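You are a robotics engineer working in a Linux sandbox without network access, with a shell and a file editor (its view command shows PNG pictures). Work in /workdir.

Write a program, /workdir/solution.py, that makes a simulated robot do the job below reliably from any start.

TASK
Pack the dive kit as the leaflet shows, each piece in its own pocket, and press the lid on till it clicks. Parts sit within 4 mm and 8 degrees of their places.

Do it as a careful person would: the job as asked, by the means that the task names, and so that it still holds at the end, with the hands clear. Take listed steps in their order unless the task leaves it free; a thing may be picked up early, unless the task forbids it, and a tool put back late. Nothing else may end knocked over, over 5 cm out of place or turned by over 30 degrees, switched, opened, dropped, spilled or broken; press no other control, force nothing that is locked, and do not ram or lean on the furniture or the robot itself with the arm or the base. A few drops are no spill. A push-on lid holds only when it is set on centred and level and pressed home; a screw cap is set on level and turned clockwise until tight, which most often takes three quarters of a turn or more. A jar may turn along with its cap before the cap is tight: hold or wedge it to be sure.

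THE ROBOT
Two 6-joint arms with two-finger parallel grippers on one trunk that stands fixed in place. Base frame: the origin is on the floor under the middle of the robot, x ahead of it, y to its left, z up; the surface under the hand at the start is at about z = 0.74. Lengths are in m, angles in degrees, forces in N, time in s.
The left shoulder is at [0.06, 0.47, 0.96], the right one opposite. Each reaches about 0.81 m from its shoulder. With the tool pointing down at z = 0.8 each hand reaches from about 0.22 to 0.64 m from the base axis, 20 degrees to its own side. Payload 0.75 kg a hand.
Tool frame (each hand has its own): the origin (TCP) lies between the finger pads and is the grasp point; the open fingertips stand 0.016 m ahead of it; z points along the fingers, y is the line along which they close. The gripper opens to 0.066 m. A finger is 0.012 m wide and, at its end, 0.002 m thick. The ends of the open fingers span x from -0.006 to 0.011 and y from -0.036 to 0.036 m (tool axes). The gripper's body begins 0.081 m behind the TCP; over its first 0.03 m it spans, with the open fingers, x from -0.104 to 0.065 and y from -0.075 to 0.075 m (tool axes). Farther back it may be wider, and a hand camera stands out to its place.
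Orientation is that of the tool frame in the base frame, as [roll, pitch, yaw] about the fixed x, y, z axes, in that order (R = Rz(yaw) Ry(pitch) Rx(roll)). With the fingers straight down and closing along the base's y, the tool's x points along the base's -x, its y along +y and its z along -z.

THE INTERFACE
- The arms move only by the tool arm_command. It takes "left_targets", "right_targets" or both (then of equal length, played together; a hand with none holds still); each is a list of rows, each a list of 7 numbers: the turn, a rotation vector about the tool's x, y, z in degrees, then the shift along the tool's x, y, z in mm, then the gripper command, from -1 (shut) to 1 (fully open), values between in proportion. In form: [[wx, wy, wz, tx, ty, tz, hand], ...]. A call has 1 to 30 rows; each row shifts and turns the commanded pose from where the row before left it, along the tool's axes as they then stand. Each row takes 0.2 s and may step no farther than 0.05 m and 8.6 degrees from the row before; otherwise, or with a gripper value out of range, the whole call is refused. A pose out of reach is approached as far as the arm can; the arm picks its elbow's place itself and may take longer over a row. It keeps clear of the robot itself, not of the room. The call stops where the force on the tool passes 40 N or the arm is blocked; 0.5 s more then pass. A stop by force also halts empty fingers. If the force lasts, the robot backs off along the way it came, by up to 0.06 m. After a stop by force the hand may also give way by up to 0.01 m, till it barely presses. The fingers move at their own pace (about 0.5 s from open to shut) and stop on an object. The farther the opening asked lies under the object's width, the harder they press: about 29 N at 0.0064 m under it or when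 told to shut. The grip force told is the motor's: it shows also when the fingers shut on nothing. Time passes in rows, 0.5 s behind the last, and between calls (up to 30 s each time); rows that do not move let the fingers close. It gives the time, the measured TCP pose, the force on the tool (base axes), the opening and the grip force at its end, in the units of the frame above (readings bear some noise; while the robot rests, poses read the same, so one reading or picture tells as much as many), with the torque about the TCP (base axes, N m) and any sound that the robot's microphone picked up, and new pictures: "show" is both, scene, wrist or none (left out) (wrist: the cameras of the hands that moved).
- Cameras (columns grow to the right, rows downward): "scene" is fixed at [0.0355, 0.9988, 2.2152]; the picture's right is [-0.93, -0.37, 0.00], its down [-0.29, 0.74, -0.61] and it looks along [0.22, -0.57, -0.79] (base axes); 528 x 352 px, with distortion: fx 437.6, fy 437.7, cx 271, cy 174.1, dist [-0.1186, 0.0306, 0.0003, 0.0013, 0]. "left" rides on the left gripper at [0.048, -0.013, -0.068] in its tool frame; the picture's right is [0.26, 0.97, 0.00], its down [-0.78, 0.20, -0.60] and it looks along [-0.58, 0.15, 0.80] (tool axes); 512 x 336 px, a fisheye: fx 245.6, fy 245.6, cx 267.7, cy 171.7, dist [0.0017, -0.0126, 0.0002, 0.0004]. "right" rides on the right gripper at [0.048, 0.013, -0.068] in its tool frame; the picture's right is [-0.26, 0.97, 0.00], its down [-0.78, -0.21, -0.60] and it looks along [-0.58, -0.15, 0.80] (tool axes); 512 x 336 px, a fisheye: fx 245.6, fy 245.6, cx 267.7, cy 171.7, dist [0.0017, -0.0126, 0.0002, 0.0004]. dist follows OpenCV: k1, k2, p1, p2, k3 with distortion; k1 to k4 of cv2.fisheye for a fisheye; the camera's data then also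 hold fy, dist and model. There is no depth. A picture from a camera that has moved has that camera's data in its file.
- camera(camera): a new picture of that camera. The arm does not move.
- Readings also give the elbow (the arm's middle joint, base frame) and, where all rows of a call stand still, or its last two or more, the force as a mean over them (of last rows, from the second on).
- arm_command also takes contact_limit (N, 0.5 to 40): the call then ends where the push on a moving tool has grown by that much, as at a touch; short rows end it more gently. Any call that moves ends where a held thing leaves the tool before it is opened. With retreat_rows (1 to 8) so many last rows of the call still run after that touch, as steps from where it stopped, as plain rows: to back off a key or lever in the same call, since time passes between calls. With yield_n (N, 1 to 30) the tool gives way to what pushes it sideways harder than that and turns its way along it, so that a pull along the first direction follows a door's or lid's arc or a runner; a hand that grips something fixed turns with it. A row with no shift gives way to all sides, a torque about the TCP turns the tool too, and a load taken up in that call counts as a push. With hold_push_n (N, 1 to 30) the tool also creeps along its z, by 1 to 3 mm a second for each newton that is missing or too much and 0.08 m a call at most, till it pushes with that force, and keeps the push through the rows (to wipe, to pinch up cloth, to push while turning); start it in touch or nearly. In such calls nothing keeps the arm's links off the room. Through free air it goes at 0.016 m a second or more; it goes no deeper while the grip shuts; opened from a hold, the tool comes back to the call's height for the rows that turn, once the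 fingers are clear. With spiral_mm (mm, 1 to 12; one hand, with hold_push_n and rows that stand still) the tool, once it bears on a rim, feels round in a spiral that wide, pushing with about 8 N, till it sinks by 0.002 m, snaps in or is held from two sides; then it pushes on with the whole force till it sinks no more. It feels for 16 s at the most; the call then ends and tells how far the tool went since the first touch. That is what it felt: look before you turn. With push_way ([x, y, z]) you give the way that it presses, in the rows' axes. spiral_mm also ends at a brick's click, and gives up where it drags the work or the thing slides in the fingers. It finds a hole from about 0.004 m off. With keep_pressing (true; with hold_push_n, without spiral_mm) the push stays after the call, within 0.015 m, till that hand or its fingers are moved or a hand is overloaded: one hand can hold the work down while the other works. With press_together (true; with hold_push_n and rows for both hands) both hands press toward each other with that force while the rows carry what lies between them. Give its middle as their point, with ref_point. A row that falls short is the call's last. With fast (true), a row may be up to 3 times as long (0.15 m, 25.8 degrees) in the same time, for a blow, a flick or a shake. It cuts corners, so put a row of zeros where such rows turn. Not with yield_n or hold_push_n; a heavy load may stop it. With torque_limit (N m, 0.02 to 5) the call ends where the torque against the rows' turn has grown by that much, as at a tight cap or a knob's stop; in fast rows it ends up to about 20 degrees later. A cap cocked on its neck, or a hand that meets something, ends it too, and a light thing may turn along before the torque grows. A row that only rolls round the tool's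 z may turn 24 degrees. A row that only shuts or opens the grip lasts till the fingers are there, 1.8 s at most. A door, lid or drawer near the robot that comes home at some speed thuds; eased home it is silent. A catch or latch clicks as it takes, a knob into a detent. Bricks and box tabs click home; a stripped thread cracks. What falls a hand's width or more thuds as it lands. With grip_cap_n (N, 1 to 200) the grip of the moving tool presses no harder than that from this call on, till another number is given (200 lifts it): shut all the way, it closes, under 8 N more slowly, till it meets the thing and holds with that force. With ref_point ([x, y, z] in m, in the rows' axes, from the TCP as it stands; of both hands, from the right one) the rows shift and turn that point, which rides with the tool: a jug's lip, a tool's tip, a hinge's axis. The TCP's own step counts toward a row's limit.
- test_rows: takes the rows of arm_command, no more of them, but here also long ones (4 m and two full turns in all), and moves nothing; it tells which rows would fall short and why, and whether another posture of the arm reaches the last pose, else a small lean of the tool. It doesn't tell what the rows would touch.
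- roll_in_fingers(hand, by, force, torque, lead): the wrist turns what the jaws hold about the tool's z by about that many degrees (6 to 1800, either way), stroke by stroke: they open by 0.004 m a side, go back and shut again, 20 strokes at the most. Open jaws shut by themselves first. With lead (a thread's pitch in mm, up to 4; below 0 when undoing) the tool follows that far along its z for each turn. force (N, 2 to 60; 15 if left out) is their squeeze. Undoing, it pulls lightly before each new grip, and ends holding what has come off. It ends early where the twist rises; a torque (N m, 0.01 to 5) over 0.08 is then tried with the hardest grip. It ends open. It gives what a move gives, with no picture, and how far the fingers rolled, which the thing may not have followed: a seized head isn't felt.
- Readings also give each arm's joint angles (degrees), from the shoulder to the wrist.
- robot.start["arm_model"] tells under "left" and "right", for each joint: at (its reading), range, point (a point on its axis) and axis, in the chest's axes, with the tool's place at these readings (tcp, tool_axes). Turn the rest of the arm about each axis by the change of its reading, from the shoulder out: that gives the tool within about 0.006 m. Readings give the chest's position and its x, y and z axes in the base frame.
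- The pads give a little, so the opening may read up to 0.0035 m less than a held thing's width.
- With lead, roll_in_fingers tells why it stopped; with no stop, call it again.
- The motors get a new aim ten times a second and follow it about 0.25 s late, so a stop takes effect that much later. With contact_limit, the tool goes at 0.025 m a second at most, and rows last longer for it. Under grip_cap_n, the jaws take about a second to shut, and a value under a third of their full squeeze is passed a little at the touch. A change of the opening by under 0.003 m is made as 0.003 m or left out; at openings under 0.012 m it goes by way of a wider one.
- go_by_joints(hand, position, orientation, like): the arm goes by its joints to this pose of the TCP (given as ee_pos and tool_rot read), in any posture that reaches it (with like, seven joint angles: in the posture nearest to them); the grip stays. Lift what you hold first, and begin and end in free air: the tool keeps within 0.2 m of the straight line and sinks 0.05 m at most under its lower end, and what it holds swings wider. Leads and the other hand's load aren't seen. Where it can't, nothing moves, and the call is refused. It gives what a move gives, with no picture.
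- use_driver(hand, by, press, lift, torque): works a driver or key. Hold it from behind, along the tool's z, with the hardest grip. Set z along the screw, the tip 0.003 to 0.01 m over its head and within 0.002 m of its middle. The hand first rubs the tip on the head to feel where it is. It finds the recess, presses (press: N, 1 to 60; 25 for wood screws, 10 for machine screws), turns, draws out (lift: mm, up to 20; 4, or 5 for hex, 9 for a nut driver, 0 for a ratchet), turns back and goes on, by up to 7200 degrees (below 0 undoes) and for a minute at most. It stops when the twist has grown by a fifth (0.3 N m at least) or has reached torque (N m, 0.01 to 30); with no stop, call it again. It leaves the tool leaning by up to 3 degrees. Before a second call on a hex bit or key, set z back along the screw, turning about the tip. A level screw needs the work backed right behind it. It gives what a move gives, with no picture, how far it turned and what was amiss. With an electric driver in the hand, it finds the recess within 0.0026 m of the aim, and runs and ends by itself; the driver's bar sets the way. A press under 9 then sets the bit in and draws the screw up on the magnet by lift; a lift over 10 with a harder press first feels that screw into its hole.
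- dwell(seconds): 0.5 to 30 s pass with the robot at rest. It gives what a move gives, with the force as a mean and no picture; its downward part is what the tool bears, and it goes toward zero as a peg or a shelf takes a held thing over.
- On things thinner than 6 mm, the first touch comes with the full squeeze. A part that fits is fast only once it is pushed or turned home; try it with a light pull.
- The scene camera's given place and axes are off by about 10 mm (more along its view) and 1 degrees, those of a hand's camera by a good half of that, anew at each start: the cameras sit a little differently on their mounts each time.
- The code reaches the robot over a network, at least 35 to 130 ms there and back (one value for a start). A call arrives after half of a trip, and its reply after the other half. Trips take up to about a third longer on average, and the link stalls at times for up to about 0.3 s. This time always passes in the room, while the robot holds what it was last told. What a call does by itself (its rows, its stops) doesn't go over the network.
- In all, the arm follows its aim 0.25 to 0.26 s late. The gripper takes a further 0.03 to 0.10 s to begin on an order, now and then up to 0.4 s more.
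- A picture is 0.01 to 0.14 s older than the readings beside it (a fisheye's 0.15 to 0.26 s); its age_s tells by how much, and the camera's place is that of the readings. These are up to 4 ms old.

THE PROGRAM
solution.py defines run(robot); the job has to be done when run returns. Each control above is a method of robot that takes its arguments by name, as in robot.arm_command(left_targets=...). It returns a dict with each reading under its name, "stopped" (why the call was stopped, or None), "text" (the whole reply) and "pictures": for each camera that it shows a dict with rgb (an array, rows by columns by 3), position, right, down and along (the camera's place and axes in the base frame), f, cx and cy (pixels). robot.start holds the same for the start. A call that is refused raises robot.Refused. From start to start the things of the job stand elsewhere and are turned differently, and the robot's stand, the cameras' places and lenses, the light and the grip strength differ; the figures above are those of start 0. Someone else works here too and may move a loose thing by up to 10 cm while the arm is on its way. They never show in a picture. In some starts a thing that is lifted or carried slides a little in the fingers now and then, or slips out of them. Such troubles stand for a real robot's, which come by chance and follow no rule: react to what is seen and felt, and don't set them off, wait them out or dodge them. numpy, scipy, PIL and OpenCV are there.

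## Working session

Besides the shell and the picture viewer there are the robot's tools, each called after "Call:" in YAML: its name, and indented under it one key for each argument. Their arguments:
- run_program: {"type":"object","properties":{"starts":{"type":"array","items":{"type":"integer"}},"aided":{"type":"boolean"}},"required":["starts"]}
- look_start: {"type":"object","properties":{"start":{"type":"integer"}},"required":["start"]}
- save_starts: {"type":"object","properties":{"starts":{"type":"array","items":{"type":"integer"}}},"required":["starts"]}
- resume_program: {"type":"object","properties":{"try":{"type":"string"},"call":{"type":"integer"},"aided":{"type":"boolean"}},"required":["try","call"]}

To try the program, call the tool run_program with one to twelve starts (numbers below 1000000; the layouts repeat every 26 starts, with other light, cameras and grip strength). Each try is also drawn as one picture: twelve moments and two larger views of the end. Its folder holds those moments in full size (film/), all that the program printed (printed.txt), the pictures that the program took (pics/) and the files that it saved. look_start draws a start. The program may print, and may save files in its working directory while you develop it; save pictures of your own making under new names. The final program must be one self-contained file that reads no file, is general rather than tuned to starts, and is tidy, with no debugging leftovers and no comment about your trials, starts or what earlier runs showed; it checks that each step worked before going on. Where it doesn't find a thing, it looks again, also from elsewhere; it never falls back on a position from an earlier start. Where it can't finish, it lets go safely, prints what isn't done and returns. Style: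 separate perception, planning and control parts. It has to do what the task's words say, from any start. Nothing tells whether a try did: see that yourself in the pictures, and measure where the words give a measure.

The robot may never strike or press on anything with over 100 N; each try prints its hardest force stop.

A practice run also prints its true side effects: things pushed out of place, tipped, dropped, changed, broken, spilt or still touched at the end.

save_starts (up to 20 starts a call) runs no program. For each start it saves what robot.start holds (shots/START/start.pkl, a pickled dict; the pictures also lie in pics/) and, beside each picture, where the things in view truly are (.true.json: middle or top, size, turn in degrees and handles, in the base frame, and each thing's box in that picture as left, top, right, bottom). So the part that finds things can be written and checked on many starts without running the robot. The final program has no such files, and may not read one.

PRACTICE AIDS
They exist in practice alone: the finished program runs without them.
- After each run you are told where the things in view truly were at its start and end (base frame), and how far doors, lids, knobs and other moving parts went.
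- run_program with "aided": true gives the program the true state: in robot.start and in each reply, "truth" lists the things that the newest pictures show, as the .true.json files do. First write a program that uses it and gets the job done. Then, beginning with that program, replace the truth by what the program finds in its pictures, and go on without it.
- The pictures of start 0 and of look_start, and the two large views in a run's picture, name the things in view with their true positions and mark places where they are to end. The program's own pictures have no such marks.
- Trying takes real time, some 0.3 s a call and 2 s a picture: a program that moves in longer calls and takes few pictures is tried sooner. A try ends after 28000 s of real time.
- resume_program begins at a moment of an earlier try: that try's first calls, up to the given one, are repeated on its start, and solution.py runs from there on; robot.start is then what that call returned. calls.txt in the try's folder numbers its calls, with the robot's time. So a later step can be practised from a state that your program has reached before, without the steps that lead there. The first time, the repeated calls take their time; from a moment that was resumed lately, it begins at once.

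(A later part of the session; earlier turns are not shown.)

```bash
cd /workdir; cat src/60_arm.py src/64_worker.py
```

```text
# ======================================================================
# Control: one arm
# ======================================================================

class Setback(Exception):
    """A step did not work out, and has to be tried anew."""


class Arm:
    """Drives one arm in joint space, making up for the friction of its soft joints."""

    MOST_ROWS = 30
    FRICTION = np.array([0.15, 1.1, 0.35, 0.08, 0.15, 0.12])
    SAG = np.array([0.0, 0.0, 0.25, 0.0, 0.15, 0.0])
    SAG_BY_REACH = np.array([0.0, 0.0028, 0.0, 0.0, 0.0, 0.0])
    COMPLIANCE = np.array([0.24, 0.17, 0.12, 0.4, 0.3, 0.4])      # degrees for each N m
    STICKS_WITHIN = np.array([0.15, 0.12, 0.3, 0.0, 0.0, 0.0])

    def __init__(self, robot, side):
        self.robot, self.side = robot, side
        self.kinematics = Kinematics(side)
        self.grip = FULL_OPENING
        self.clicks = 0
        self.read(robot.start)
        self.command = self.joints.copy()
        self.trim = np.zeros(6)
        self.load = 0.0     # N that pull the fingertips down; negative for a push against them
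        picture = robot.start['pictures'][side]
        self.lens = Lens(picture)
        camera = frame(picture['right'], picture['down'], 1000 * np.array(picture['position']))
        camera[:3, :3] = Rotation.from_matrix(camera[:3, :3]).as_matrix()
        self.mount = inverse(self.reading) @ camera
        self.home = self.kinematics.ideal_joints(
            pose((360, -380 * self.kinematics.sign, 980), (0, -15, 0)) @ POINTING_DOWN)
        self.finger_masks = {}
        self.sightings = []

    def read(self, reply):
        self.reading = pose(1000 * np.array(reply[self.side + '_ee_pos']))
        self.reading[:3, :3] = Rotation.from_euler(
            'xyz', reply[self.side + '_tool_rot'], degrees=True).as_matrix()
        self.joints = self.kinematics.ideal_joints(self.reading)
        if np.isnan(self.joints).any():
            self.joints = np.delete(reply[self.side + '_joint angles'], 2)
        self.opening = 1000 * reply[self.side + '_gripper_width']
        self.clicks += any(sound in line for line in reply['text'].splitlines() if line.startswith('heard')
                           for sound in ('snap', 'click'))
        self.reply = reply

    @property
    def tool(self):
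        return self.kinematics.tool(self.joints)

    def rows(self, commands):
        """Rows for arm_command that lead through the joint commands, split where too long."""
        rows, last = [], self.command
        grip = float(np.clip(2 * self.grip / FULL_OPENING - 1, -1, 1))
        for command in commands:
            for count in itertools.count(1):
                tools = self.kinematics.ideal_tool(np.linspace(last, command, count + 1))
                steps = twist_between(np.eye(4), inverse(tools[:-1]) @ tools[1:])
                if norm(steps[:, :3]).max() < 45 and norm(steps[:, 3:]).max() < 8:
                    break
            rows += [[*step[3:].tolist(), *step[:3].tolist(), grip] for step in steps]
            last = command
        return rows

    def send(self, commands, show=False, **options):
        rows = self.rows(commands)
        self.command = np.array(commands[-1])
        for first in range(0, len(rows), self.MOST_ROWS):
            if show and first + self.MOST_ROWS >= len(rows):
                options['show'] = 'wrist'
            targets = {self.side + '_targets': rows[first:first + self.MOST_ROWS]}
            self.read(self.robot.arm_command(**targets, **options))
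            if self.reply['stopped']:
                self.command = self.joints.copy()
                raise Setback(self.reply['stopped'])

    def go_by_joints(self, joints):
        """An absolute move, after which the commanded pose is known exactly."""
        tool = self.kinematics.ideal_tool(joints)
        try:
            self.read(self.robot.go_by_joints(
                hand=self.side, position=(tool[:3, 3] / 1000).tolist(),
                orientation=Rotation.from_matrix(tool[:3, :3]).as_euler('xyz', degrees=True).tolist(),
                like=np.insert(joints, 2, 0.0).tolist()))
        except self.robot.Refused:
            return
        self.command = np.array(joints)

    def slack(self, joints, direction):
        """How far the joints stay from their command when they last moved in these directions."""
        frames = np.stack(self.kinematics.chain(joints), -3)
        places = frames[..., :3, 3]
        reach = norm((places[..., 4, :] - self.kinematics.shoulder)[..., :2])[..., None]
        axes = np.einsum('...jab,jb->...ja', frames[..., :6, :3, :3], self.kinematics.axes)
        torques = -self.load * np.cross(axes, places[..., 6:, :] - places[..., :6, :])[..., 2] / 1000
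        return (self.SAG + self.SAG_BY_REACH * reach + self.COMPLIANCE * torques + self.trim
                - self.FRICTION * direction)

    def follow(self, path, rest=0, show=False, **options):
        """Lead the joints themselves, not just their commands, along a path."""
        path = np.array(path)
        direction = np.tanh(np.diff(path, axis=0, prepend=[self.joints]) / 0.03)
        commands = list(path - self.slack(path, direction))
        self.send(commands + commands[-1:] * rest, show, **options)

    def step_to(self, target, focus, learning=0.4):
        """One short move towards a tool pose, leaving small errors to the wrist's finer joints.

        The focus is the point of the tool's frame whose place counts most.
        """
        change = self.kinematics.joints(target) - self.joints
        if np.isnan(change).any():
            raise Setback('out of reach')
        free = np.abs(change) >= self.STICKS_WITHIN
        free[1] &= not -0.6 < change[1] < 0
        if not free.all():
            slopes = self.kinematics.jacobian(self.joints)
            slopes[:3] += np.radians(np.cross(slopes[3:].T, self.tool[:3, :3] @ focus)).T
            weights = np.array([1.0, 1.0, 0.3, 0.5, 0.5, 0.8])
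            slopes *= weights[:, None]
            damped = np.vstack([slopes[:, free], 0.1 * np.eye(free.sum())])
            wanted = np.append(weights * self.error(target, focus), np.zeros(free.sum()))
            change = np.zeros(6)
            change[free] = np.linalg.lstsq(damped, wanted, rcond=None)[0]
        goal = self.joints + change
        count = int(np.abs(change).max() / 2.5) + 1
        self.follow(np.linspace(self.joints, goal, count + 1)[1:], rest=1)
        self.trim = np.clip(self.trim + learning * free * np.clip(self.joints - goal, -0.5, 0.5), -1, 1)

    def error(self, target, focus):
        """The twist about the focus that would bring the tool to the target."""
        return twist_between(self.tool @ pose(focus), target @ pose(focus))

    def settle(self, target, focus, sideways, upright, tries=8):
        """Step until the focus is within tolerances of its target; tells whether it got there."""
        for attempt in range(tries + 1):
            error = self.error(target, focus)
            if norm(error[:2]) < sideways and abs(error[2]) < upright and norm(error[3:]) < 1.2:
                return True
            if attempt < tries:
                self.step_to(target, focus)
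        return False

    def lower(self, target, focus, step, beyond, learning):
        """Step down to a tool pose, aiming up to beyond below it; the height left if something stops it."""
        aim = height = -self.error(target, focus)[2]
        while height > 1.0 and aim > -beyond:
            aim = max(min(aim, height) - step, -beyond if aim < 1.0 else 0.0)
            self.step_to(raised(target, aim), focus, learning)
            before, height = height, -self.error(target, focus)[2]
            if height - aim > 5.5 and before - height < 1.2:
                break
        return height

    def rise(self, height, show=False):
        """Go straight up, as far as the arm reaches."""
        path = tool_line(self.kinematics, self.tool, raised(self.tool, height))
        path = path[np.cumprod(self.kinematics.margin(path) > -1) > 0]
        self.follow(path if len(path) else [self.joints], rest=2, show=show)

    def set_grip(self, opening, show=False):
        self.grip = opening
        self.send([self.command] * 4, show)

    def clear_pixels(self, opening):
        """The part of the picture that the fingers leave free."""
        opening = round(opening)
        if opening not in self.finger_masks:
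            self.finger_masks[opening] = self.lens.cover(whole_fingers(opening), inverse(self.mount), 3)
        return self.lens.field & ~self.finger_masks[opening]

    def view(self):
        """The picture that came with the last reply."""
        return View(self.reply['pictures'][self.side]['rgb'], self.lens, self.tool @ self.mount,
                    self.clear_pixels(self.opening), self.joints)

    def look(self):
        self.send([self.command] * 2, show=True)
        return self.view()


# ======================================================================
# Control: looking, picking and placing
# ======================================================================

@dataclass
class Hold:
    """A part in a hand."""
    part: Part
    arm: Arm
    grasp: np.ndarray       # the tool's pose in the part's frame, as taken or as last slid to
    width: float
    origin: np.ndarray      # the tool's pose when it took the part


class Worker:
    """Moves one arm at a time among the things on the table."""

    LOOK_OUTS = [(500, 0), (500, 160), (500, -160), (380, 0)]

    def __init__(self, robot):
        self.arms = [Arm(robot, side) for side in ('left', 'right')]
        self.bench = Bench(pose((*self.LOOK_OUTS[0], FOAM_TOP), (0, 0, -90)))
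        self.active, self.hold = None, None
        self.surveyed_from = []

    def travel(self, arm, joints, opening=None, show=False):
        """Go round all known things to some joint values, with the other arm parked."""
        if self.active not in (None, arm):
            self.park()
        self.active = arm
        obstacles = self.bench.obstacles(self.hold and self.hold.part)
        centres, radii = gripper_balls(opening or arm.opening)
        if opening:
            if clearance(arm.tool[None], (centres, radii), obstacles)[0] < 8:
                arm.rise(30)
            arm.grip = opening
        if self.hold:
            held, sizes = self.hold.part.kind.shape.balls
            centres, radii = np.vstack([centres, carry(inverse(self.hold.grasp), held)]), np.append(radii, sizes)
        route = plan_route(arm.kinematics, arm.joints, joints, (centres, radii), obstacles)
        arm.follow(route, rest=3 if show else 0, show=show)
        return arm.view() if show else None

    def hover(self, arm, tool, opening=None):
        """Go to just above a tool pose and look."""
        joints = arm.kinematics.joints(tool)
        if np.isnan(joints).any():
            raise Setback('the place is out of reach')
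        view = self.travel(arm, joints, opening, show=True)
        arm.go_by_joints(arm.command)
        return view

    def park(self):
        if self.active:
            self.travel(self.active, self.active.home, FULL_OPENING)
            self.active = None

    def tour(self, arm, stops):
        stops = list(stops)
        while stops:
            nearest = np.abs(np.array(stops) - arm.joints).max(1).argmin()
            yield self.travel(arm, stops.pop(nearest), FULL_OPENING, show=True)

    def get_ready(self):
        """Calibrate the cameras and the arms, and find the case; returns the views of it."""
        for arm in self.arms:
            arm.go_by_joints(arm.home)
            pictures = []
            for opening in (16.0, 40.0, FULL_OPENING):
                arm.set_grip(opening, show=True)
                pictures.append((arm.reply['pictures'][arm.side]['rgb'], arm.opening))
            arm.mount, arm.finger_masks = find_mount(arm.lens, arm.mount, pictures), {}
        taken = [(arm, view) for arm in self.arms for view in self.sight_case(arm)]
        case, misfits = calibrate(self.arms, self.bench.case)
        for arm, some in zip(self.arms, np.split(misfits, [len(self.arms[0].sightings)])):
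            arm.sightings = [sighting for sighting, misfit in zip(arm.sightings, some)
                             if misfit < max(3.0, 2.5 * np.median(some))]
        self.bench = Bench(calibrate(self.arms, case)[0])
        for arm, view in taken:
            view.camera = arm.kinematics.tool(view.joints) @ arm.mount
        return [view for _, view in taken]

    def sight_case(self, arm):
        """Look out for the case, then see it from many postures of one arm."""
        def note(view, fit):
            if fit.quality > 0.6:
                arm.sightings.append(Sighting(view, fit))
                level = pose((*fit.pose[:2, 3], FOAM_TOP), (0, 0, heading(fit.pose[:3, 0])))
                self.bench = Bench(calibrate([arm], level)[0])

        for x, y in self.LOOK_OUTS:
            stops = viewpoints(arm, np.array([x, y, FOAM_TOP]), 300, self.bench.obstacles(), 59.0)
            if len(stops) and not arm.sightings:
                upright = arm.kinematics.tool(stops)[:, 2, 2]
                view, = self.tour(arm, [stops[(np.abs(stops[:, 5]) / 90 + 3 * upright).argmin()]])
                note(view, find_case(view))
        if not arm.sightings:
            raise Setback('the case is nowhere to be seen')
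        target = self.bench.case[:3, 3] - 25 * arm.kinematics.sign * Y_AXIS
        stops = np.vstack([viewpoints(arm, target, distance, self.bench.obstacles(), 59.0, 24.0)
                           for distance in (170, 230)])
        views = []
        for view in self.tour(arm, stops[most_varied(stops * (3, 3, 2, 1, 1, 0.5), 9)]):
            note(view, acquire_case(view, self.bench.case))
            views.append(view)
        return views

    def survey(self, distance):
        """Views of the whole table, from other places than last time."""
        points = self.bench.open_ground(25.0, 12.0)
        across = carry(inverse(self.bench.frame), points)[:, 0]
        views = []
        for arm, side, count in zip(self.arms, (across < 60, across > -60), (4, 8)):
            targets = points[side][most_varied(points[side], 3 * count)]
            stops = covering_views(arm, points[side], targets, distance, self.bench.obstacles() + [self.ceiling()],
                                   count, self.surveyed_from)
            views += self.tour(arm, stops)
        self.surveyed_from = [view.camera[:3, 3] for view in views]
        return views

    def ceiling(self):
        """A body that stands for whatever may be on the table unseen."""
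        return TABLE, raised(self.bench.frame, 60.0)

    def inspect(self, place, radius=20.0, distance=150.0, count=2):
        """Views of the surroundings of a place, by the arm that is best placed for them."""
        obstacles = self.bench.obstacles() + [self.ceiling()] * bool(self.bench.missing())
        arm = max(self.arms, key=lambda arm: 25 * (arm is self.active) + min(
            60, len(viewpoints(arm, place, 1.25 * distance, obstacles, 33.0))))
        points = place + level_shifts(radius, radius / 3)
        targets = [place] if radius < 50 else place + level_shifts(radius / 2, radius / 2)
        return list(self.tour(arm, covering_views(arm, points, targets, distance, obstacles, count)))

    def pick(self, part, pickup):
        """Take a part and lift it."""
        arm, bench, width = pickup.arm, self.bench, pickup.width
        tool = part.pose @ pickup.tool
        way_up = unit(Z_AXIS - tool[2, 1] * tool[:3, 1])
        view = self.hover(arm, pose(LIFT * way_up) @ tool, opening_for(width))
        if not bench.confirm(part, view):
            raise Setback(f'the {part.kind.name} is not where it was')
        tool = part.pose @ pickup.tool
        for height in (22, 13, 6, 2, 0):
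            arm.step_to(pose(height * way_up) @ tool, TIP)
            if arm.error(pose(height * way_up) @ tool, TIP)[2] < -9:
                raise Setback(f'the fingers met something on their way to the {part.kind.name}')
        arm.settle(tool, TIP, 1.0, 1.5, tries=4)
        arm.set_grip(max(width - 10, 0))
        if not -3.0 < arm.opening - width < 1.5:
            raise Setback(f'the fingers did not get hold of the {part.kind.name}')
        self.hold = Hold(part, arm, squared_up(inverse(part.pose) @ arm.tool, pickup.grasp), width, arm.tool)
        arm.load = part.kind.weight
        arm.rise(LIFT, show=True)
        self.check_hold(arm.view())

    def check_hold(self, view):
        """Update the held part's pose from a view; tells whether it has slid in the fingers."""
        hold = self.hold
        if hold.arm.opening < hold.width - 5:
            raise Setback(f'the {hold.part.kind.name} slipped out of the fingers')
        fit, slid = fit_in_hand(hold.part.kind.shape, view, hold.arm.tool, hold.grasp)
        hold.part.pose = fit.pose
        if slid:
            hold.grasp = inverse(fit.pose) @ hold.arm.tool
        return slid

    def bring_over(self, target):
        """Carry the held part to just above a pose; the view from there, unless the part slid."""
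        view = self.hover(self.hold.arm, raised(target @ self.hold.grasp, LIFT))
        return None if self.check_hold(view) else view

    def aim(self, target):
        """The tool pose that puts the held part at a pose, and its snug end in the tool's frame."""
        part, arm = self.hold.part, self.hold.arm
        tool = target @ inverse(part.pose) @ arm.tool
        end = np.append(target[:2, 3], part.kind.shape.bottom(target) + part.kind.lead)
        return tool, carry(inverse(tool), end)

    def put_down(self, site):
        tool, focus = self.aim(site)
        self.hold.arm.lower(raised(tool, 3.0), focus, 9, 0, 0.4)
        if self.hold.arm.lower(tool, focus, 3, 3, 0.0) > 6:
            raise Setback(f'the {self.hold.part.kind.name} met something on its way down')
        self.hold.part.pose = site
        self.let_go()

    def insert(self, goal, view, offset):
        """One try to get the held part down to a pose in the case; tells whether it went in."""
        arm, kind = self.hold.arm, self.hold.part.kind
        goal = self.bench.refit_case([view]) @ pose(offset) @ inverse(self.bench.case) @ goal
        tool, focus = self.aim(goal)
        rim = FOAM_TOP - kind.shape.bottom(goal) - kind.lead
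        arm.lower(raised(tool, rim + 4), focus, 6, 0, 0.4)
        arm.settle(raised(tool, rim + 2.5), focus, 0.4, 1.3)
        left = arm.lower(tool, focus, 4, 6, 0.0)
        if kind.lead and left < 3:
            arm.settle(raised(tool, left), TIP, 0.5, 3.0, tries=4)
        if left > (3 if kind.lead else max(rim - 6, 2)):
            return False
        self.hold.part.pose = goal
        return True

    def let_go(self, rise=True):
        arm = self.hold.arm
        arm.load = 0.0
        arm.follow([arm.joints])
        opening, self.hold = opening_for(self.hold.width), None
        arm.set_grip(opening)
        if rise:
            arm.rise(LIFT, show=True)

    def put_back(self):
        """Set the held part down where it was taken from."""
        arm, part, origin = self.hold.arm, self.hold.part, self.hold.origin
        self.hover(arm, raised(origin, LIFT))
        arm.lower(origin, TIP, 5, 3, 0.0)
        part.pose = arm.tool @ inverse(self.hold.grasp)
        self.let_go()

    def press_lid(self, arm, lid):
        """With a finger on either side of the handle, press ever harder; tells whether it clicked."""
        clicks = arm.clicks
        arm.set_grip(30.0)
        tool = raised(arm.tool, lid.pose[2, 3] + LID_PLATE - carry(arm.tool, TIP)[2])
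        arm.lower(tool, TIP, 5, 3, 0.0)
        touch = arm.joints
        for push in range(8, 39, 5):
            if arm.clicks == clicks:
                arm.load = -push
                arm.send([touch - arm.slack(touch, np.eye(6)[1])] * 4)
        arm.load = 0.0
        arm.rise(LIFT + 15)
        return arm.clicks > clicks

    def recover(self):
        """After a setback, get the hand clear of the work and find out what it holds."""
        arm, hold = self.active, self.hold
        if arm is None:
            return
        arm.load = max(arm.load, 0.0)
        arm.go_by_joints(arm.joints - arm.slack(arm.joints, 0))
        if hold:
            arm.set_grip(arm.grip)
            hold.part.pose = arm.tool @ inverse(hold.grasp)
            if arm.opening < hold.width - 5:
                hold.part.pose[2, 3] = self.bench.level(hold.part.pose[None, :3, 3])[0] + 10
                self.bench.forget(hold.part)
                self.hold, arm.load = None, 0.0
        elif arm.grip < arm.opening - 2:
            arm.set_grip(opening_for(arm.opening))
        if carry(arm.tool, TIP)[2] < FOAM_TOP + 50:
            arm.rise(LIFT)
```

```bash
cd /workdir; cat src/70_job.py; cat dev/trace.py; cat dev/replay.py; cat dev/build.sh; cat dev/lib.py
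```

```text
# ======================================================================
# The job
# ======================================================================

class Job:
    """Packs the parts in the leaflet's order, checks them all, and closes the case."""

    ATTEMPTS = 10
    OFFSETS = [(0, 0, 0), (0, 0, 0), (1.5, 0, 0), (-1.5, 0, 0), (0, 1.5, 0), (0, -1.5, 0)]

    def __init__(self, robot):
        self.worker = Worker(robot)
        self.seats = [(kind, seat_in(pocket, kind)) for kind in KIT for pocket in POCKETS[kind.name]]
        self.packed = [None] * len(self.seats)
        self.closed = False

    @property
    def bench(self):
        return self.worker.bench

    def undone(self):
        return [index for index, part in enumerate(self.packed) if not (part and part.packed)]

    def run(self):
        views = self.worker.get_ready()
        self.bench.find_leaflet(views)
        self.survey(280.0, views)
        for _ in range(3):
            for index in self.undone():
                self.packed[index] = self.fit(*self.seats[index])
            self.check_kit()
            if not self.undone():
                self.closed = self.fit(LID, LID_SEAT) is not None
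                return

    def survey(self, distance, views=()):
        views = self.worker.survey(distance) + list(views)
        if self.bench.leaflet[0] is not LEAFLET:
            self.bench.find_leaflet(views)
        self.bench.review(views, self.bench.case[:3, 3], radius=np.inf)
        for thorough in (False, True):
            self.bench.search(views, thorough=thorough)
        self.bench.lost = []

    def account(self, views):
        """Find what has gone missing: in the views at hand, about its last place, or anywhere."""
        bench = self.bench
        bench.search(views)
        for place in list(bench.lost):
            if bench.missing():
                views = self.worker.inspect(place, radius=110.0, distance=230.0, count=3)
                bench.review(views, place)
                bench.search(views)
                bench.search(views, [place], thorough=True)
        if bench.missing():
            self.survey(230.0)
        bench.lost = []

    def locate(self, kind, seat, skips):
        """A loose part of a kind, freshly measured: the nearest to a seat, but for some skips."""
        bench = self.bench
        for _ in range(4):
            if bench.lost or all(part.packed for part in bench.of_kind(kind)):
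                self.account([])
            loose = sorted((part for part in bench.of_kind(kind) if not part.packed),
                           key=lambda part: gap(part.pose, bench.case @ seat)[0])
            if not loose:
                break
            part = loose[skips % len(loose)]
            views = self.worker.inspect(carry(part.pose, kind.grips[0].middle))
            if not bench.remeasure(part, views):
                bench.forget(part)
            bench.review(views, part.pose[:3, 3], part)
            if bench.lost:
                self.account(views)
            if part in bench.parts:
                return part
        raise Setback(f'the {kind.name} cannot be found')

    def fit(self, kind, seat):
        """Get a part of a kind into a seat in the case; the part, if that worked."""
        worker, bench = self.worker, self.bench
        shunned, skips = [], 0
        for _ in range(self.ATTEMPTS):
            try:
                part = worker.hold.part if worker.hold else self.locate(kind, seat, skips)
                if kind is not LID and not worker.hold and bench.at_seat(part, seat):
                    part.packed = True
                    return part
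                transfer = Transfer(kind, *release_poses(kind, bench.case @ seat), worker.arms,
                                    bench.frame, bench.obstacles(part))
                if not worker.hold:
                    pickup = transfer.first_grasp(part.pose, shunned)
                    if pickup is None:
                        skips += 1
                        raise Setback(f'no hand can take the {kind.name}')
                    shunned.append(part.pose @ pickup.tool)
                    worker.pick(part, pickup)
                    shunned.pop()
                if self.deliver(transfer) and self.finish(part, seat):
                    return part
            except Setback as setback:
                print(f'Setback: {setback}')
                self.recover()
        self.empty_hands()
        return None

    def deliver(self, transfer):
        """Bring the held part to its goal or to a place for a new grasp; tells if it is at the goal."""
        worker, offsets = self.worker, list(self.OFFSETS)
        for _ in range(len(offsets) + 4):
            hold = worker.hold
            target, is_goal = transfer.next_place(hold.arm, hold.grasp, hold.width, bool(offsets))
            if target is None:
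                break
            view = worker.bring_over(target)
            if view and not is_goal:
                worker.put_down(target)
                return False
            if view and worker.insert(target, view, offsets.pop(0)):
                return True
        worker.put_back()
        return False

    def finish(self, part, seat):
        """Let go of a part that is in its place; tells whether it then sits as it should."""
        worker, arm = self.worker, self.worker.hold.arm
        worker.let_go(rise=part.kind is not LID)
        if part.kind is LID:
            return worker.press_lid(arm, part)
        self.bench.check_seat(part, seat, [arm.view()])
        return part.packed

    def check_kit(self):
        """Look over the case again, and mark what no longer sits right as loose."""
        views = self.worker.inspect(self.bench.case[:3, 3], radius=120.0, distance=190.0, count=4)
        self.bench.case = self.bench.refit_case(views)
        for part, (_, seat) in zip(self.packed, self.seats):
            if part in self.bench.parts and part.packed:
                self.bench.check_seat(part, seat, self.bench.best_views(views, part.pose[:3, 3], part) or views)

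    def recover(self):
        for _ in range(3):
            try:
                return self.worker.recover()
            except Setback as setback:
                print(f'Setback: {setback}')

    def empty_hands(self):
        for _ in range(2):
            try:
                if self.worker.hold:
                    self.worker.put_back()
            except Setback:
                self.recover()

    def report(self):
        names = [self.seats[index][0].name for index in self.undone()]
        if names:
            print('Not packed:', ', '.join(names))
        print('The kit is packed and the lid has clicked home.' if self.closed else 'The lid is not on.')


def run(robot):
    job = Job(robot)
    try:
        job.run()
        job.worker.park()
    except Setback as setback:
        print(f'Stopped: {setback}')
        job.recover()
        job.empty_hands()
    job.report()


import pickle, time, traceback, functools, sys
np.set_printoptions(suppress=True, precision=1, linewidth=200)
KN={k.name:k for k in KIT+[LID]}
def kind_of(name): return ([k for n,k in KN.items() if n in name]+[None])[0]
class Recorder:
    def __init__(s, robot):
        s.robot=robot; s.start=robot.start; s.Refused=robot.Refused; s.log=[dict(name='start',kw={},reply=robot.start,tag='start')]; s.tag=[]; s.truth=robot.start.get('truth',[]); s.marks=[]; s.t0=time.time(); s.wait=0
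    def __getattr__(s, name):
        if name.startswith('__'): raise AttributeError(name)
        def call(**kw):
            t=time.time()
            try: r=getattr(s.robot,name)(**kw)
            except s.Refused as e: say('REFUSED',name,e); s.log.append(dict(name=name,kw=kw,reply=None,tag='refused')); raise
            s.wait+=time.time()-t
            s.log.append(dict(name=name,kw=kw,reply=dict(r),tag='/'.join(s.tag)))
            if r.get('pictures') and 'truth' in r: s.truth=r['truth']
            if r['stopped']: say('STOPPED',r['stopped'])
            for l in r['text'].split('\n'):
                if l.startswith('heard'): say('HEARD',l)
            return r
        return call
REC=None; JOB=None; GAUGE=np.eye(4); OUT=open('trace.txt','w')
def say(*a):
    print('%4d'%(len(REC.log)-1),*a,file=OUT,flush=True)
def vs(kind,P):
    T=[t for t in REC.truth if kind_of(t['name']) is kind]
    if not T or P is None: return '-'
    P=GAUGE@P; t=min(T,key=lambda t:norm(np.array(t['centre'])*1000-P[:3,3])); e=P[:3,3]-np.array(t['centre'])*1000; tl=angle_between(P[:3,2],Z_AXIS)
    dy=wrap(kind.folds*(heading(P[:3,0])-t['yaw']))/kind.folds if kind.folds<ROUND and t['tilt']<45 else 0
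    return 'err%s yaw%.1f tilt%.0f/%d%s'%(e,dy,tl,t['tilt'],' <<<' if norm(e)>3 or abs(dy)>4 or abs(tl-t['tilt'])>5 else '')
def loc(P): return carry(inverse(JOB.bench.frame),P[:3,3]).round(0).astype(int)
def hook(owner,name,after=None,before=None):
    f=owner[name] if isinstance(owner,dict) else getattr(owner,name)
    def g(*a,**k):
        REC.tag.append(name); t=time.time(); w=REC.wait
        try:
            if before: before(*a,**k)
            r=f(*a,**k)
        finally: REC.tag.pop()
        if after: after(r,time.time()-t-(REC.wait-w),*a,**k)
        return r
    if isinstance(owner,dict): owner[name]=g
    else: setattr(owner,name,g)
def snapshot(label):
    w=JOB.worker; b=w.bench
    REC.marks.append(dict(call=len(REC.log)-1,label=label,frame=b.frame,case=b.case,leaflet=(b.leaflet[0] is LEAFLET,b.leaflet[1]),parts=[(p.kind.name,p.pose.copy(),p.packed,p.quality) for p in b.parts],
        packed=[b.parts.index(p) if p in b.parts else None for p in JOB.packed],active=w.active and w.active.side,gauge=GAUGE,hold=w.hold and (b.parts.index(w.hold.part),w.hold.grasp,w.hold.width,w.hold.origin),
        arms={a.side:dict(mount=a.mount,offsets=a.kinematics.offsets,stand=a.kinematics.stand,flange=a.kinematics.flange,command=a.command.copy(),trim=a.trim.copy(),grip=a.grip) for a in w.arms}))
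def ready(r,dt,w):
    global GAUGE
    red=[t for t in REC.start.get('truth',[]) if t['name']=='red filter']
    if red: GAUGE=pose(np.array(red[0]['centre'])*1000+[10,240,14],(0,0,-90))@inverse(w.bench.case)
    say('ready %.0fs'%dt,[len(a.sightings) for a in w.arms],'case',w.bench.case[:3,3],'gauge',twist_between(w.bench.case,GAUGE@w.bench.case),[a.kinematics.offsets for a in w.arms]); snapshot('ready')
def searched(r,dt,b,views,*a,**k):
    new=[p for p in b.parts if not hasattr(p,'told')]
    if new or dt>1: say('search %.0fs'%dt,len(views),'views',k,'missing',[k.name for k in b.missing()])
    for p in new:
        p.told=True; REC_truth=REC.truth
        if len(views)>8: REC.truth=list({(t['name'],tuple(t['centre'])):t for l in REC.log for t in (l['reply'] or {}).get('truth',[])}.values())
        say('   found',p.kind.name,'%.2f'%p.quality,loc(p.pose),vs(p.kind,p.pose)); REC.truth=REC_truth
    snapshot('search')
def install():
    hook(Worker,'get_ready',ready); hook(Worker,'survey'); hook(Worker,'inspect'); hook(Worker,'sight_case'); hook(Worker,'put_down'); hook(Worker,'let_go'); hook(Worker,'recover',lambda r,dt,w:say('recovered; holding',bool(w.hold)))
    hook(Worker,'put_back',before=lambda w:say('PUT BACK'))
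    hook(globals(),'find_case',lambda r,dt,v:say('find_case q%.2f %.1fs'%(r.quality,dt),r.pose[:3,3]))
    hook(Bench,'find_leaflet',lambda r,dt,b,v:say('leaflet',r,loc(b.leaflet[1]),'%.0f'%heading((inverse(b.frame)@b.leaflet[1])[:3,0])))
    hook(Bench,'search',searched); hook(Bench,'forget',lambda r,dt,b,p:say('FORGET',p.kind.name,loc(p.pose),vs(p.kind,p.pose)))
    hook(Bench,'remeasure',lambda r,dt,b,p,v:(say('  seen',r,'%.2f %.0fs'%(p.quality,dt),loc(p.pose),vs(p.kind,p.pose)),snapshot('seen')))
    hook(Bench,'confirm',lambda r,dt,b,p,v:say('  confirm',r,vs(p.kind,p.pose)))
    hook(Bench,'check_seat',lambda r,dt,b,p,seat,v:say('  seat',p.kind.name,p.packed,'q%.2f'%r.quality,'off',(p.pose-b.case@seat)[:3,3],vs(p.kind,p.pose)))
    hook(Job,'fit',lambda r,dt,j,k,s:say('  done' if r else '  FAILED','cpu %.0fs clock %.0f real %.0f'%(dt,[l for l in REC.log if l['reply']][-1]['reply']['clock'],time.time()-REC.t0)),lambda j,k,s:(say('==',k.name),snapshot('fit '+k.name)))
    hook(Job,'check_kit',before=lambda j:(say('== check'),snapshot('check')))
    hook(Worker,'pick',before=lambda w,p,k:say('  pick',k.arm.side,'w%.0f tilt%.0f margin%.0f'%(k.width,angle_between((p.pose@k.tool)[:3,2],-Z_AXIS),k.arm.kinematics.margin(k.arm.kinematics.joints(p.pose@k.tool))),'tip',carry(k.tool,TIP),'LEAN' if gap(k.tool,k.grasp)[1]>1 else ''))
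    def inhand(r,dt,shape,view,tool,grasp):
        h=JOB.worker.hold; say('    hand q%.2f shown%.2f'%(r[0].quality,r[0].shown),'SLID' if r[1] else '','w%.1f'%(h.arm.opening-h.width),twist_between(inverse(grasp),inverse(tool)@r[0].pose),vs(h.part.kind,r[0].pose)); snapshot('hand')
    hook(globals(),'fit_in_hand',inhand)
    hook(Worker,'bring_over',before=lambda w,t:say('  to',loc(t),'tilt%.0f/%.0f'%(angle_between(t[:3,2],Z_AXIS),angle_between((t@w.hold.grasp)[:3,2],-Z_AXIS))))
    hook(Worker,'insert',lambda r,dt,w,g,v,o:say('    insert',r,o))
    hook(Worker,'press_lid',lambda r,dt,w,a,l:say('    press',r))
    hook(Arm,'lower',lambda r,dt,a,t,f,step,beyond,l:beyond and say('    lower left %.1f'%r,a.error(t,f)))
    hook(Arm,'settle',lambda r,dt,a,t,f,s,u,**k:r or say('    unsettled',a.error(t,f)))
_run=run; _Job=Job; _print=print
def print(*a,**k):
    if 'file' not in k: say('PRINT',*a)
    _print(*a,**k)
def run(robot):
    global REC
    REC=Recorder(robot); init=Job.__init__
    def newinit(s,r):
        global JOB
        init(s,r); JOB=s
        if 'RESUME' in globals(): RESUME(s)
    Job.__init__=newinit; install()
    try: _run(REC)
    except Exception: say(traceback.format_exc()); _print('CRASH',traceback.format_exc()[-300:])
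    finally: pickle.dump((REC.log,REC.marks),open('log.pkl','wb'))
"""offline access to a traced run"""
from data import *
KN={k.name:k for k in KIT+[LID]}
def kind_of(name): return ([k for n,k in KN.items() if n in name]+[None])[0]
class Run:
    def __init__(s,run):
        s.log,s.marks=pickle.load(open(glob.glob(f'/workdir/runs/{run}*/log.pkl')[0],'rb')); st=s.log[0]['reply']
        s.arms={h:Arm(FakeRobot(st),h) for h in ('left','right')}; m=s.marks[0]; s.gauge=m['gauge']; s.frame=m['frame']
        for h,a in s.arms.items():
            d=m['arms'][h]; a.mount=d['mount']; a.kinematics.offsets,a.kinematics.stand,a.kinematics.flange=d['offsets'],d['stand'],d['flange']
    def mark(s,call): return [m for m in s.marks if m['call']<=call][-1]
    def bench(s,call=None,m=None):
        m=m or s.mark(call); b=Bench(m['frame']); b.case=m['case']; b.leaflet=(LEAFLET if m['leaflet'][0] else LEAFLET_ROOM,m['leaflet'][1])
        b.parts=[Part(KN[n],P.copy(),pk,q) for n,P,pk,q in m['parts']]; return b
    def view(s,i):
        r=s.log[i]['reply']; h=[h for h in r['pictures'] if h!='scene'][0]; a=s.arms[h]; a.read(r); v=a.view(); v.call=i; v.arm=a; v.tool=a.tool; return v
    def pics(s,tag='',lo=1,hi=10**9): return [i for i,l in enumerate(s.log) if lo<=i<=hi and l['reply'] and l['reply'].get('pictures') and tag in l['tag']]
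    def views(s,tag='',lo=1,hi=10**9): return [s.view(i) for i in s.pics(tag,lo,hi)]
    def truth(s,call=10**9):
        T={}
        for l in s.log[:call+1]:
            for t in (l['reply'] or {}).get('truth',[]): T[t['name']]=t
        return T
    def things(s,call=10**9):
        T=[]
        for l in s.log[:call+1]:
            for t in (l['reply'] or {}).get('truth',[]):
                if kind_of(t['name']): T=[u for u in T if u['name']!=t['name'] or norm(np.subtract(u['centre'],t['centre']))>0.008]+[t]
        return T
    def place(s,t): return carry(inverse(s.gauge),np.array(t['centre'])*1000)
    def tpose(s,t): return inverse(s.gauge)@tpose(t)
    def loc(s,p): return carry(inverse(s.frame),p).round(0).astype(int)
def save(name,ims,cols=4):
    h=max(i.shape[0] for i in ims); w=max(i.shape[1] for i in ims); rows=(len(ims)+cols-1)//cols; out=np.zeros((rows*h,min(cols,len(ims))*w,3),np.uint8)
    for k,i in enumerate(ims): out[k//cols*h:k//cols*h+i.shape[0],k%cols*w:k%cols*w+i.shape[1]]=i
    cv2.imwrite(f'/workdir/view/{name}.png',out)
def commands(R):
    """per call: side, commanded joints of each row, measured joints at the end"""
    cmd={h:None for h in R.arms}; out={}
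    for i,l in enumerate(R.log):
        r=l['reply']
        if not r or i==0: continue
        if l['name']=='go_by_joints':
            h=l['kw']['hand']; T=pose(np.array(l['kw']['position'])*1000); T[:3,:3]=Rotation.from_euler('xyz',l['kw']['orientation'],degrees=True).as_matrix(); Ts=[T]
        elif l['name']=='arm_command':
            h='left' if 'left_targets' in l['kw'] else 'right'; T=cmd[h]; Ts=[]
            for row in l['kw'][h+'_targets']: T=T@pose(row[3:6],row[:3]); Ts.append(T)
        else: continue
        a=R.arms[h]; a.read(r); cmd[h]=a.reading if r['stopped'] else T
        out[i]=(h,a.kinematics.ideal_joints(np.array(Ts)),a.joints.copy())
    return out
def hand_cases(R):
    """(call, kind, view, tool, grasp, truth) for each in-hand fit"""
    out=[]
    for m in R.marks:
        if m['label']=='hand':
            i=R.pics(hi=m['call'])[-1]; v=R.view(i); R.arms[v.arm.side].read(R.log[m['call']]['reply']); k=KN[m['parts'][m['hold'][0]][0]]
            tool=v.arm.tool; P=tool@inverse(m['hold'][1]); T=[t for t in R.log[i]['reply'].get('truth',[]) if kind_of(t['name']) is k]
            out.append((m['call'],k,v,tool,m['hold'][1],min(T,key=lambda t:norm(R.place(t)-P[:3,3])) if T else None))
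    return out
#!/bin/bash
# build.sh [extra files]: src + extras -> solution.py
cd /workdir; cat src/*.py "$@" > solution.py; python -m py_compile solution.py
"""dev helper: exec all src modules into this namespace"""
import glob, pickle, sys, os, time
for _f in sorted(glob.glob('/workdir/src/*.py')):
    exec(compile(open(_f).read(), _f, 'exec'), globals())
np.set_printoptions(suppress=True, precision=2, linewidth=170)
sys.path.insert(0,'/workdir/dev')
from mont import mont
def read_pose(r,h):
    T=pose(np.array(r[h+'_ee_pos'])*1000); T[:3,:3]=Rotation.from_euler('xyz',r[h+'_tool_rot'],degrees=True).as_matrix(); return T
def pic_pose(p):
    T=pose(np.array(p['position'])*1000); T[:3,:3]=Rotation.from_matrix(np.array([p['right'],p['down'],p['along']]).T).as_matrix(); return T
NOM={'right':pose((47.8,12.7,-68.3)),'left':pose((47.8,-12.7,-68.3))}
NOM['right'][:3,:3]=Rotation.from_matrix([[-.2563,-.7758,-.5766],[.9666,-.2057,-.1528],[0,-.5965,.8026]]).as_matrix()
NOM['left'][:3,:3]=Rotation.from_matrix([[.2559,-.7757,-.5769],[.9667,.2055,.1525],[0,-.5967,.8024]]).as_matrix()
def bgr(view): return np.clip(view.colour[...,::-1]*165,0,255).astype(np.uint8).copy()
def visible_contour(view, shape, placed, others=()):
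    contour = shape.contour(carry(inverse(placed), view.camera[:3, 3])); points = carry(placed, contour.point)
    return contour[view.usable(view.pixels(points)) & ~hidden(view, points, others)]
def draw(view,items,sc=2,crop=None,others=(),reach=2):
    """items: (shape,pose). green = matched, red = not"""
    im=bgr(view); im[~view.clear]=im[~view.clear]*0.7+[30,0,30]
    im=cv2.resize(im,None,fx=sc,fy=sc,interpolation=cv2.INTER_CUBIC); U=[]
    for sh,P in items:
        c=visible_contour(view,sh,P,others); m=match_edges(view,sh,P,reach,others); r=m.residuals(view,P)[0]
        good={tuple(p.round(3)) for p,e,w in zip(m.point,r,m.weight) if abs(e)<1 and w>0.15}
        for p,u,ce in zip(c.point,view.pixels(carry(P,c.point)),c.certain):
            U.append(u); cv2.circle(im,tuple((((u+0.5)*sc-0.5)*8).round().astype(int)),6,((0,255,0) if ce else (255,255,0)) if tuple(p.round(3)) in good else ((0,0,255) if ce else (255,0,255)),-1,cv2.LINE_AA,3)
    if crop:
        cc=(np.min(U,0)+np.max(U,0))/2 if U else np.array([256,168]); im=cv2.getRectSubPix(im,(int(crop*sc),int(crop*sc)),tuple((cc*sc).round().astype(float)))
    return im
def shape_residual(view,shape,P,rays,others=()):
    """signed px distance of measured rays (camera frame; with tangent sign) from the nearest model contour"""
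    c=shape.contour(carry(inverse(P),view.camera[:3,3])); S=inverse(view.camera)@P
    d=unit(carry(S,c.point)); o=c.outward@S[:3,:3].T
    k=(rays[0]@d.T-2e-4*(1-np.abs(rays[1]@o.T))).argmax(1)
    return dot(rays[0]-d[k],o[k])*view.lens.focal[0]
def measured_rays(view,shape,P,reach,others=(),minw=0.15):
    m=match_edges(view,shape,P,reach,others); d=unit(carry(inverse(view.camera)@P,m.point)); k=m.weight>minw
    return (unit(d-m.plane*dot(d,m.plane)[:,None])[k],m.plane[k],m.weight[k])
```

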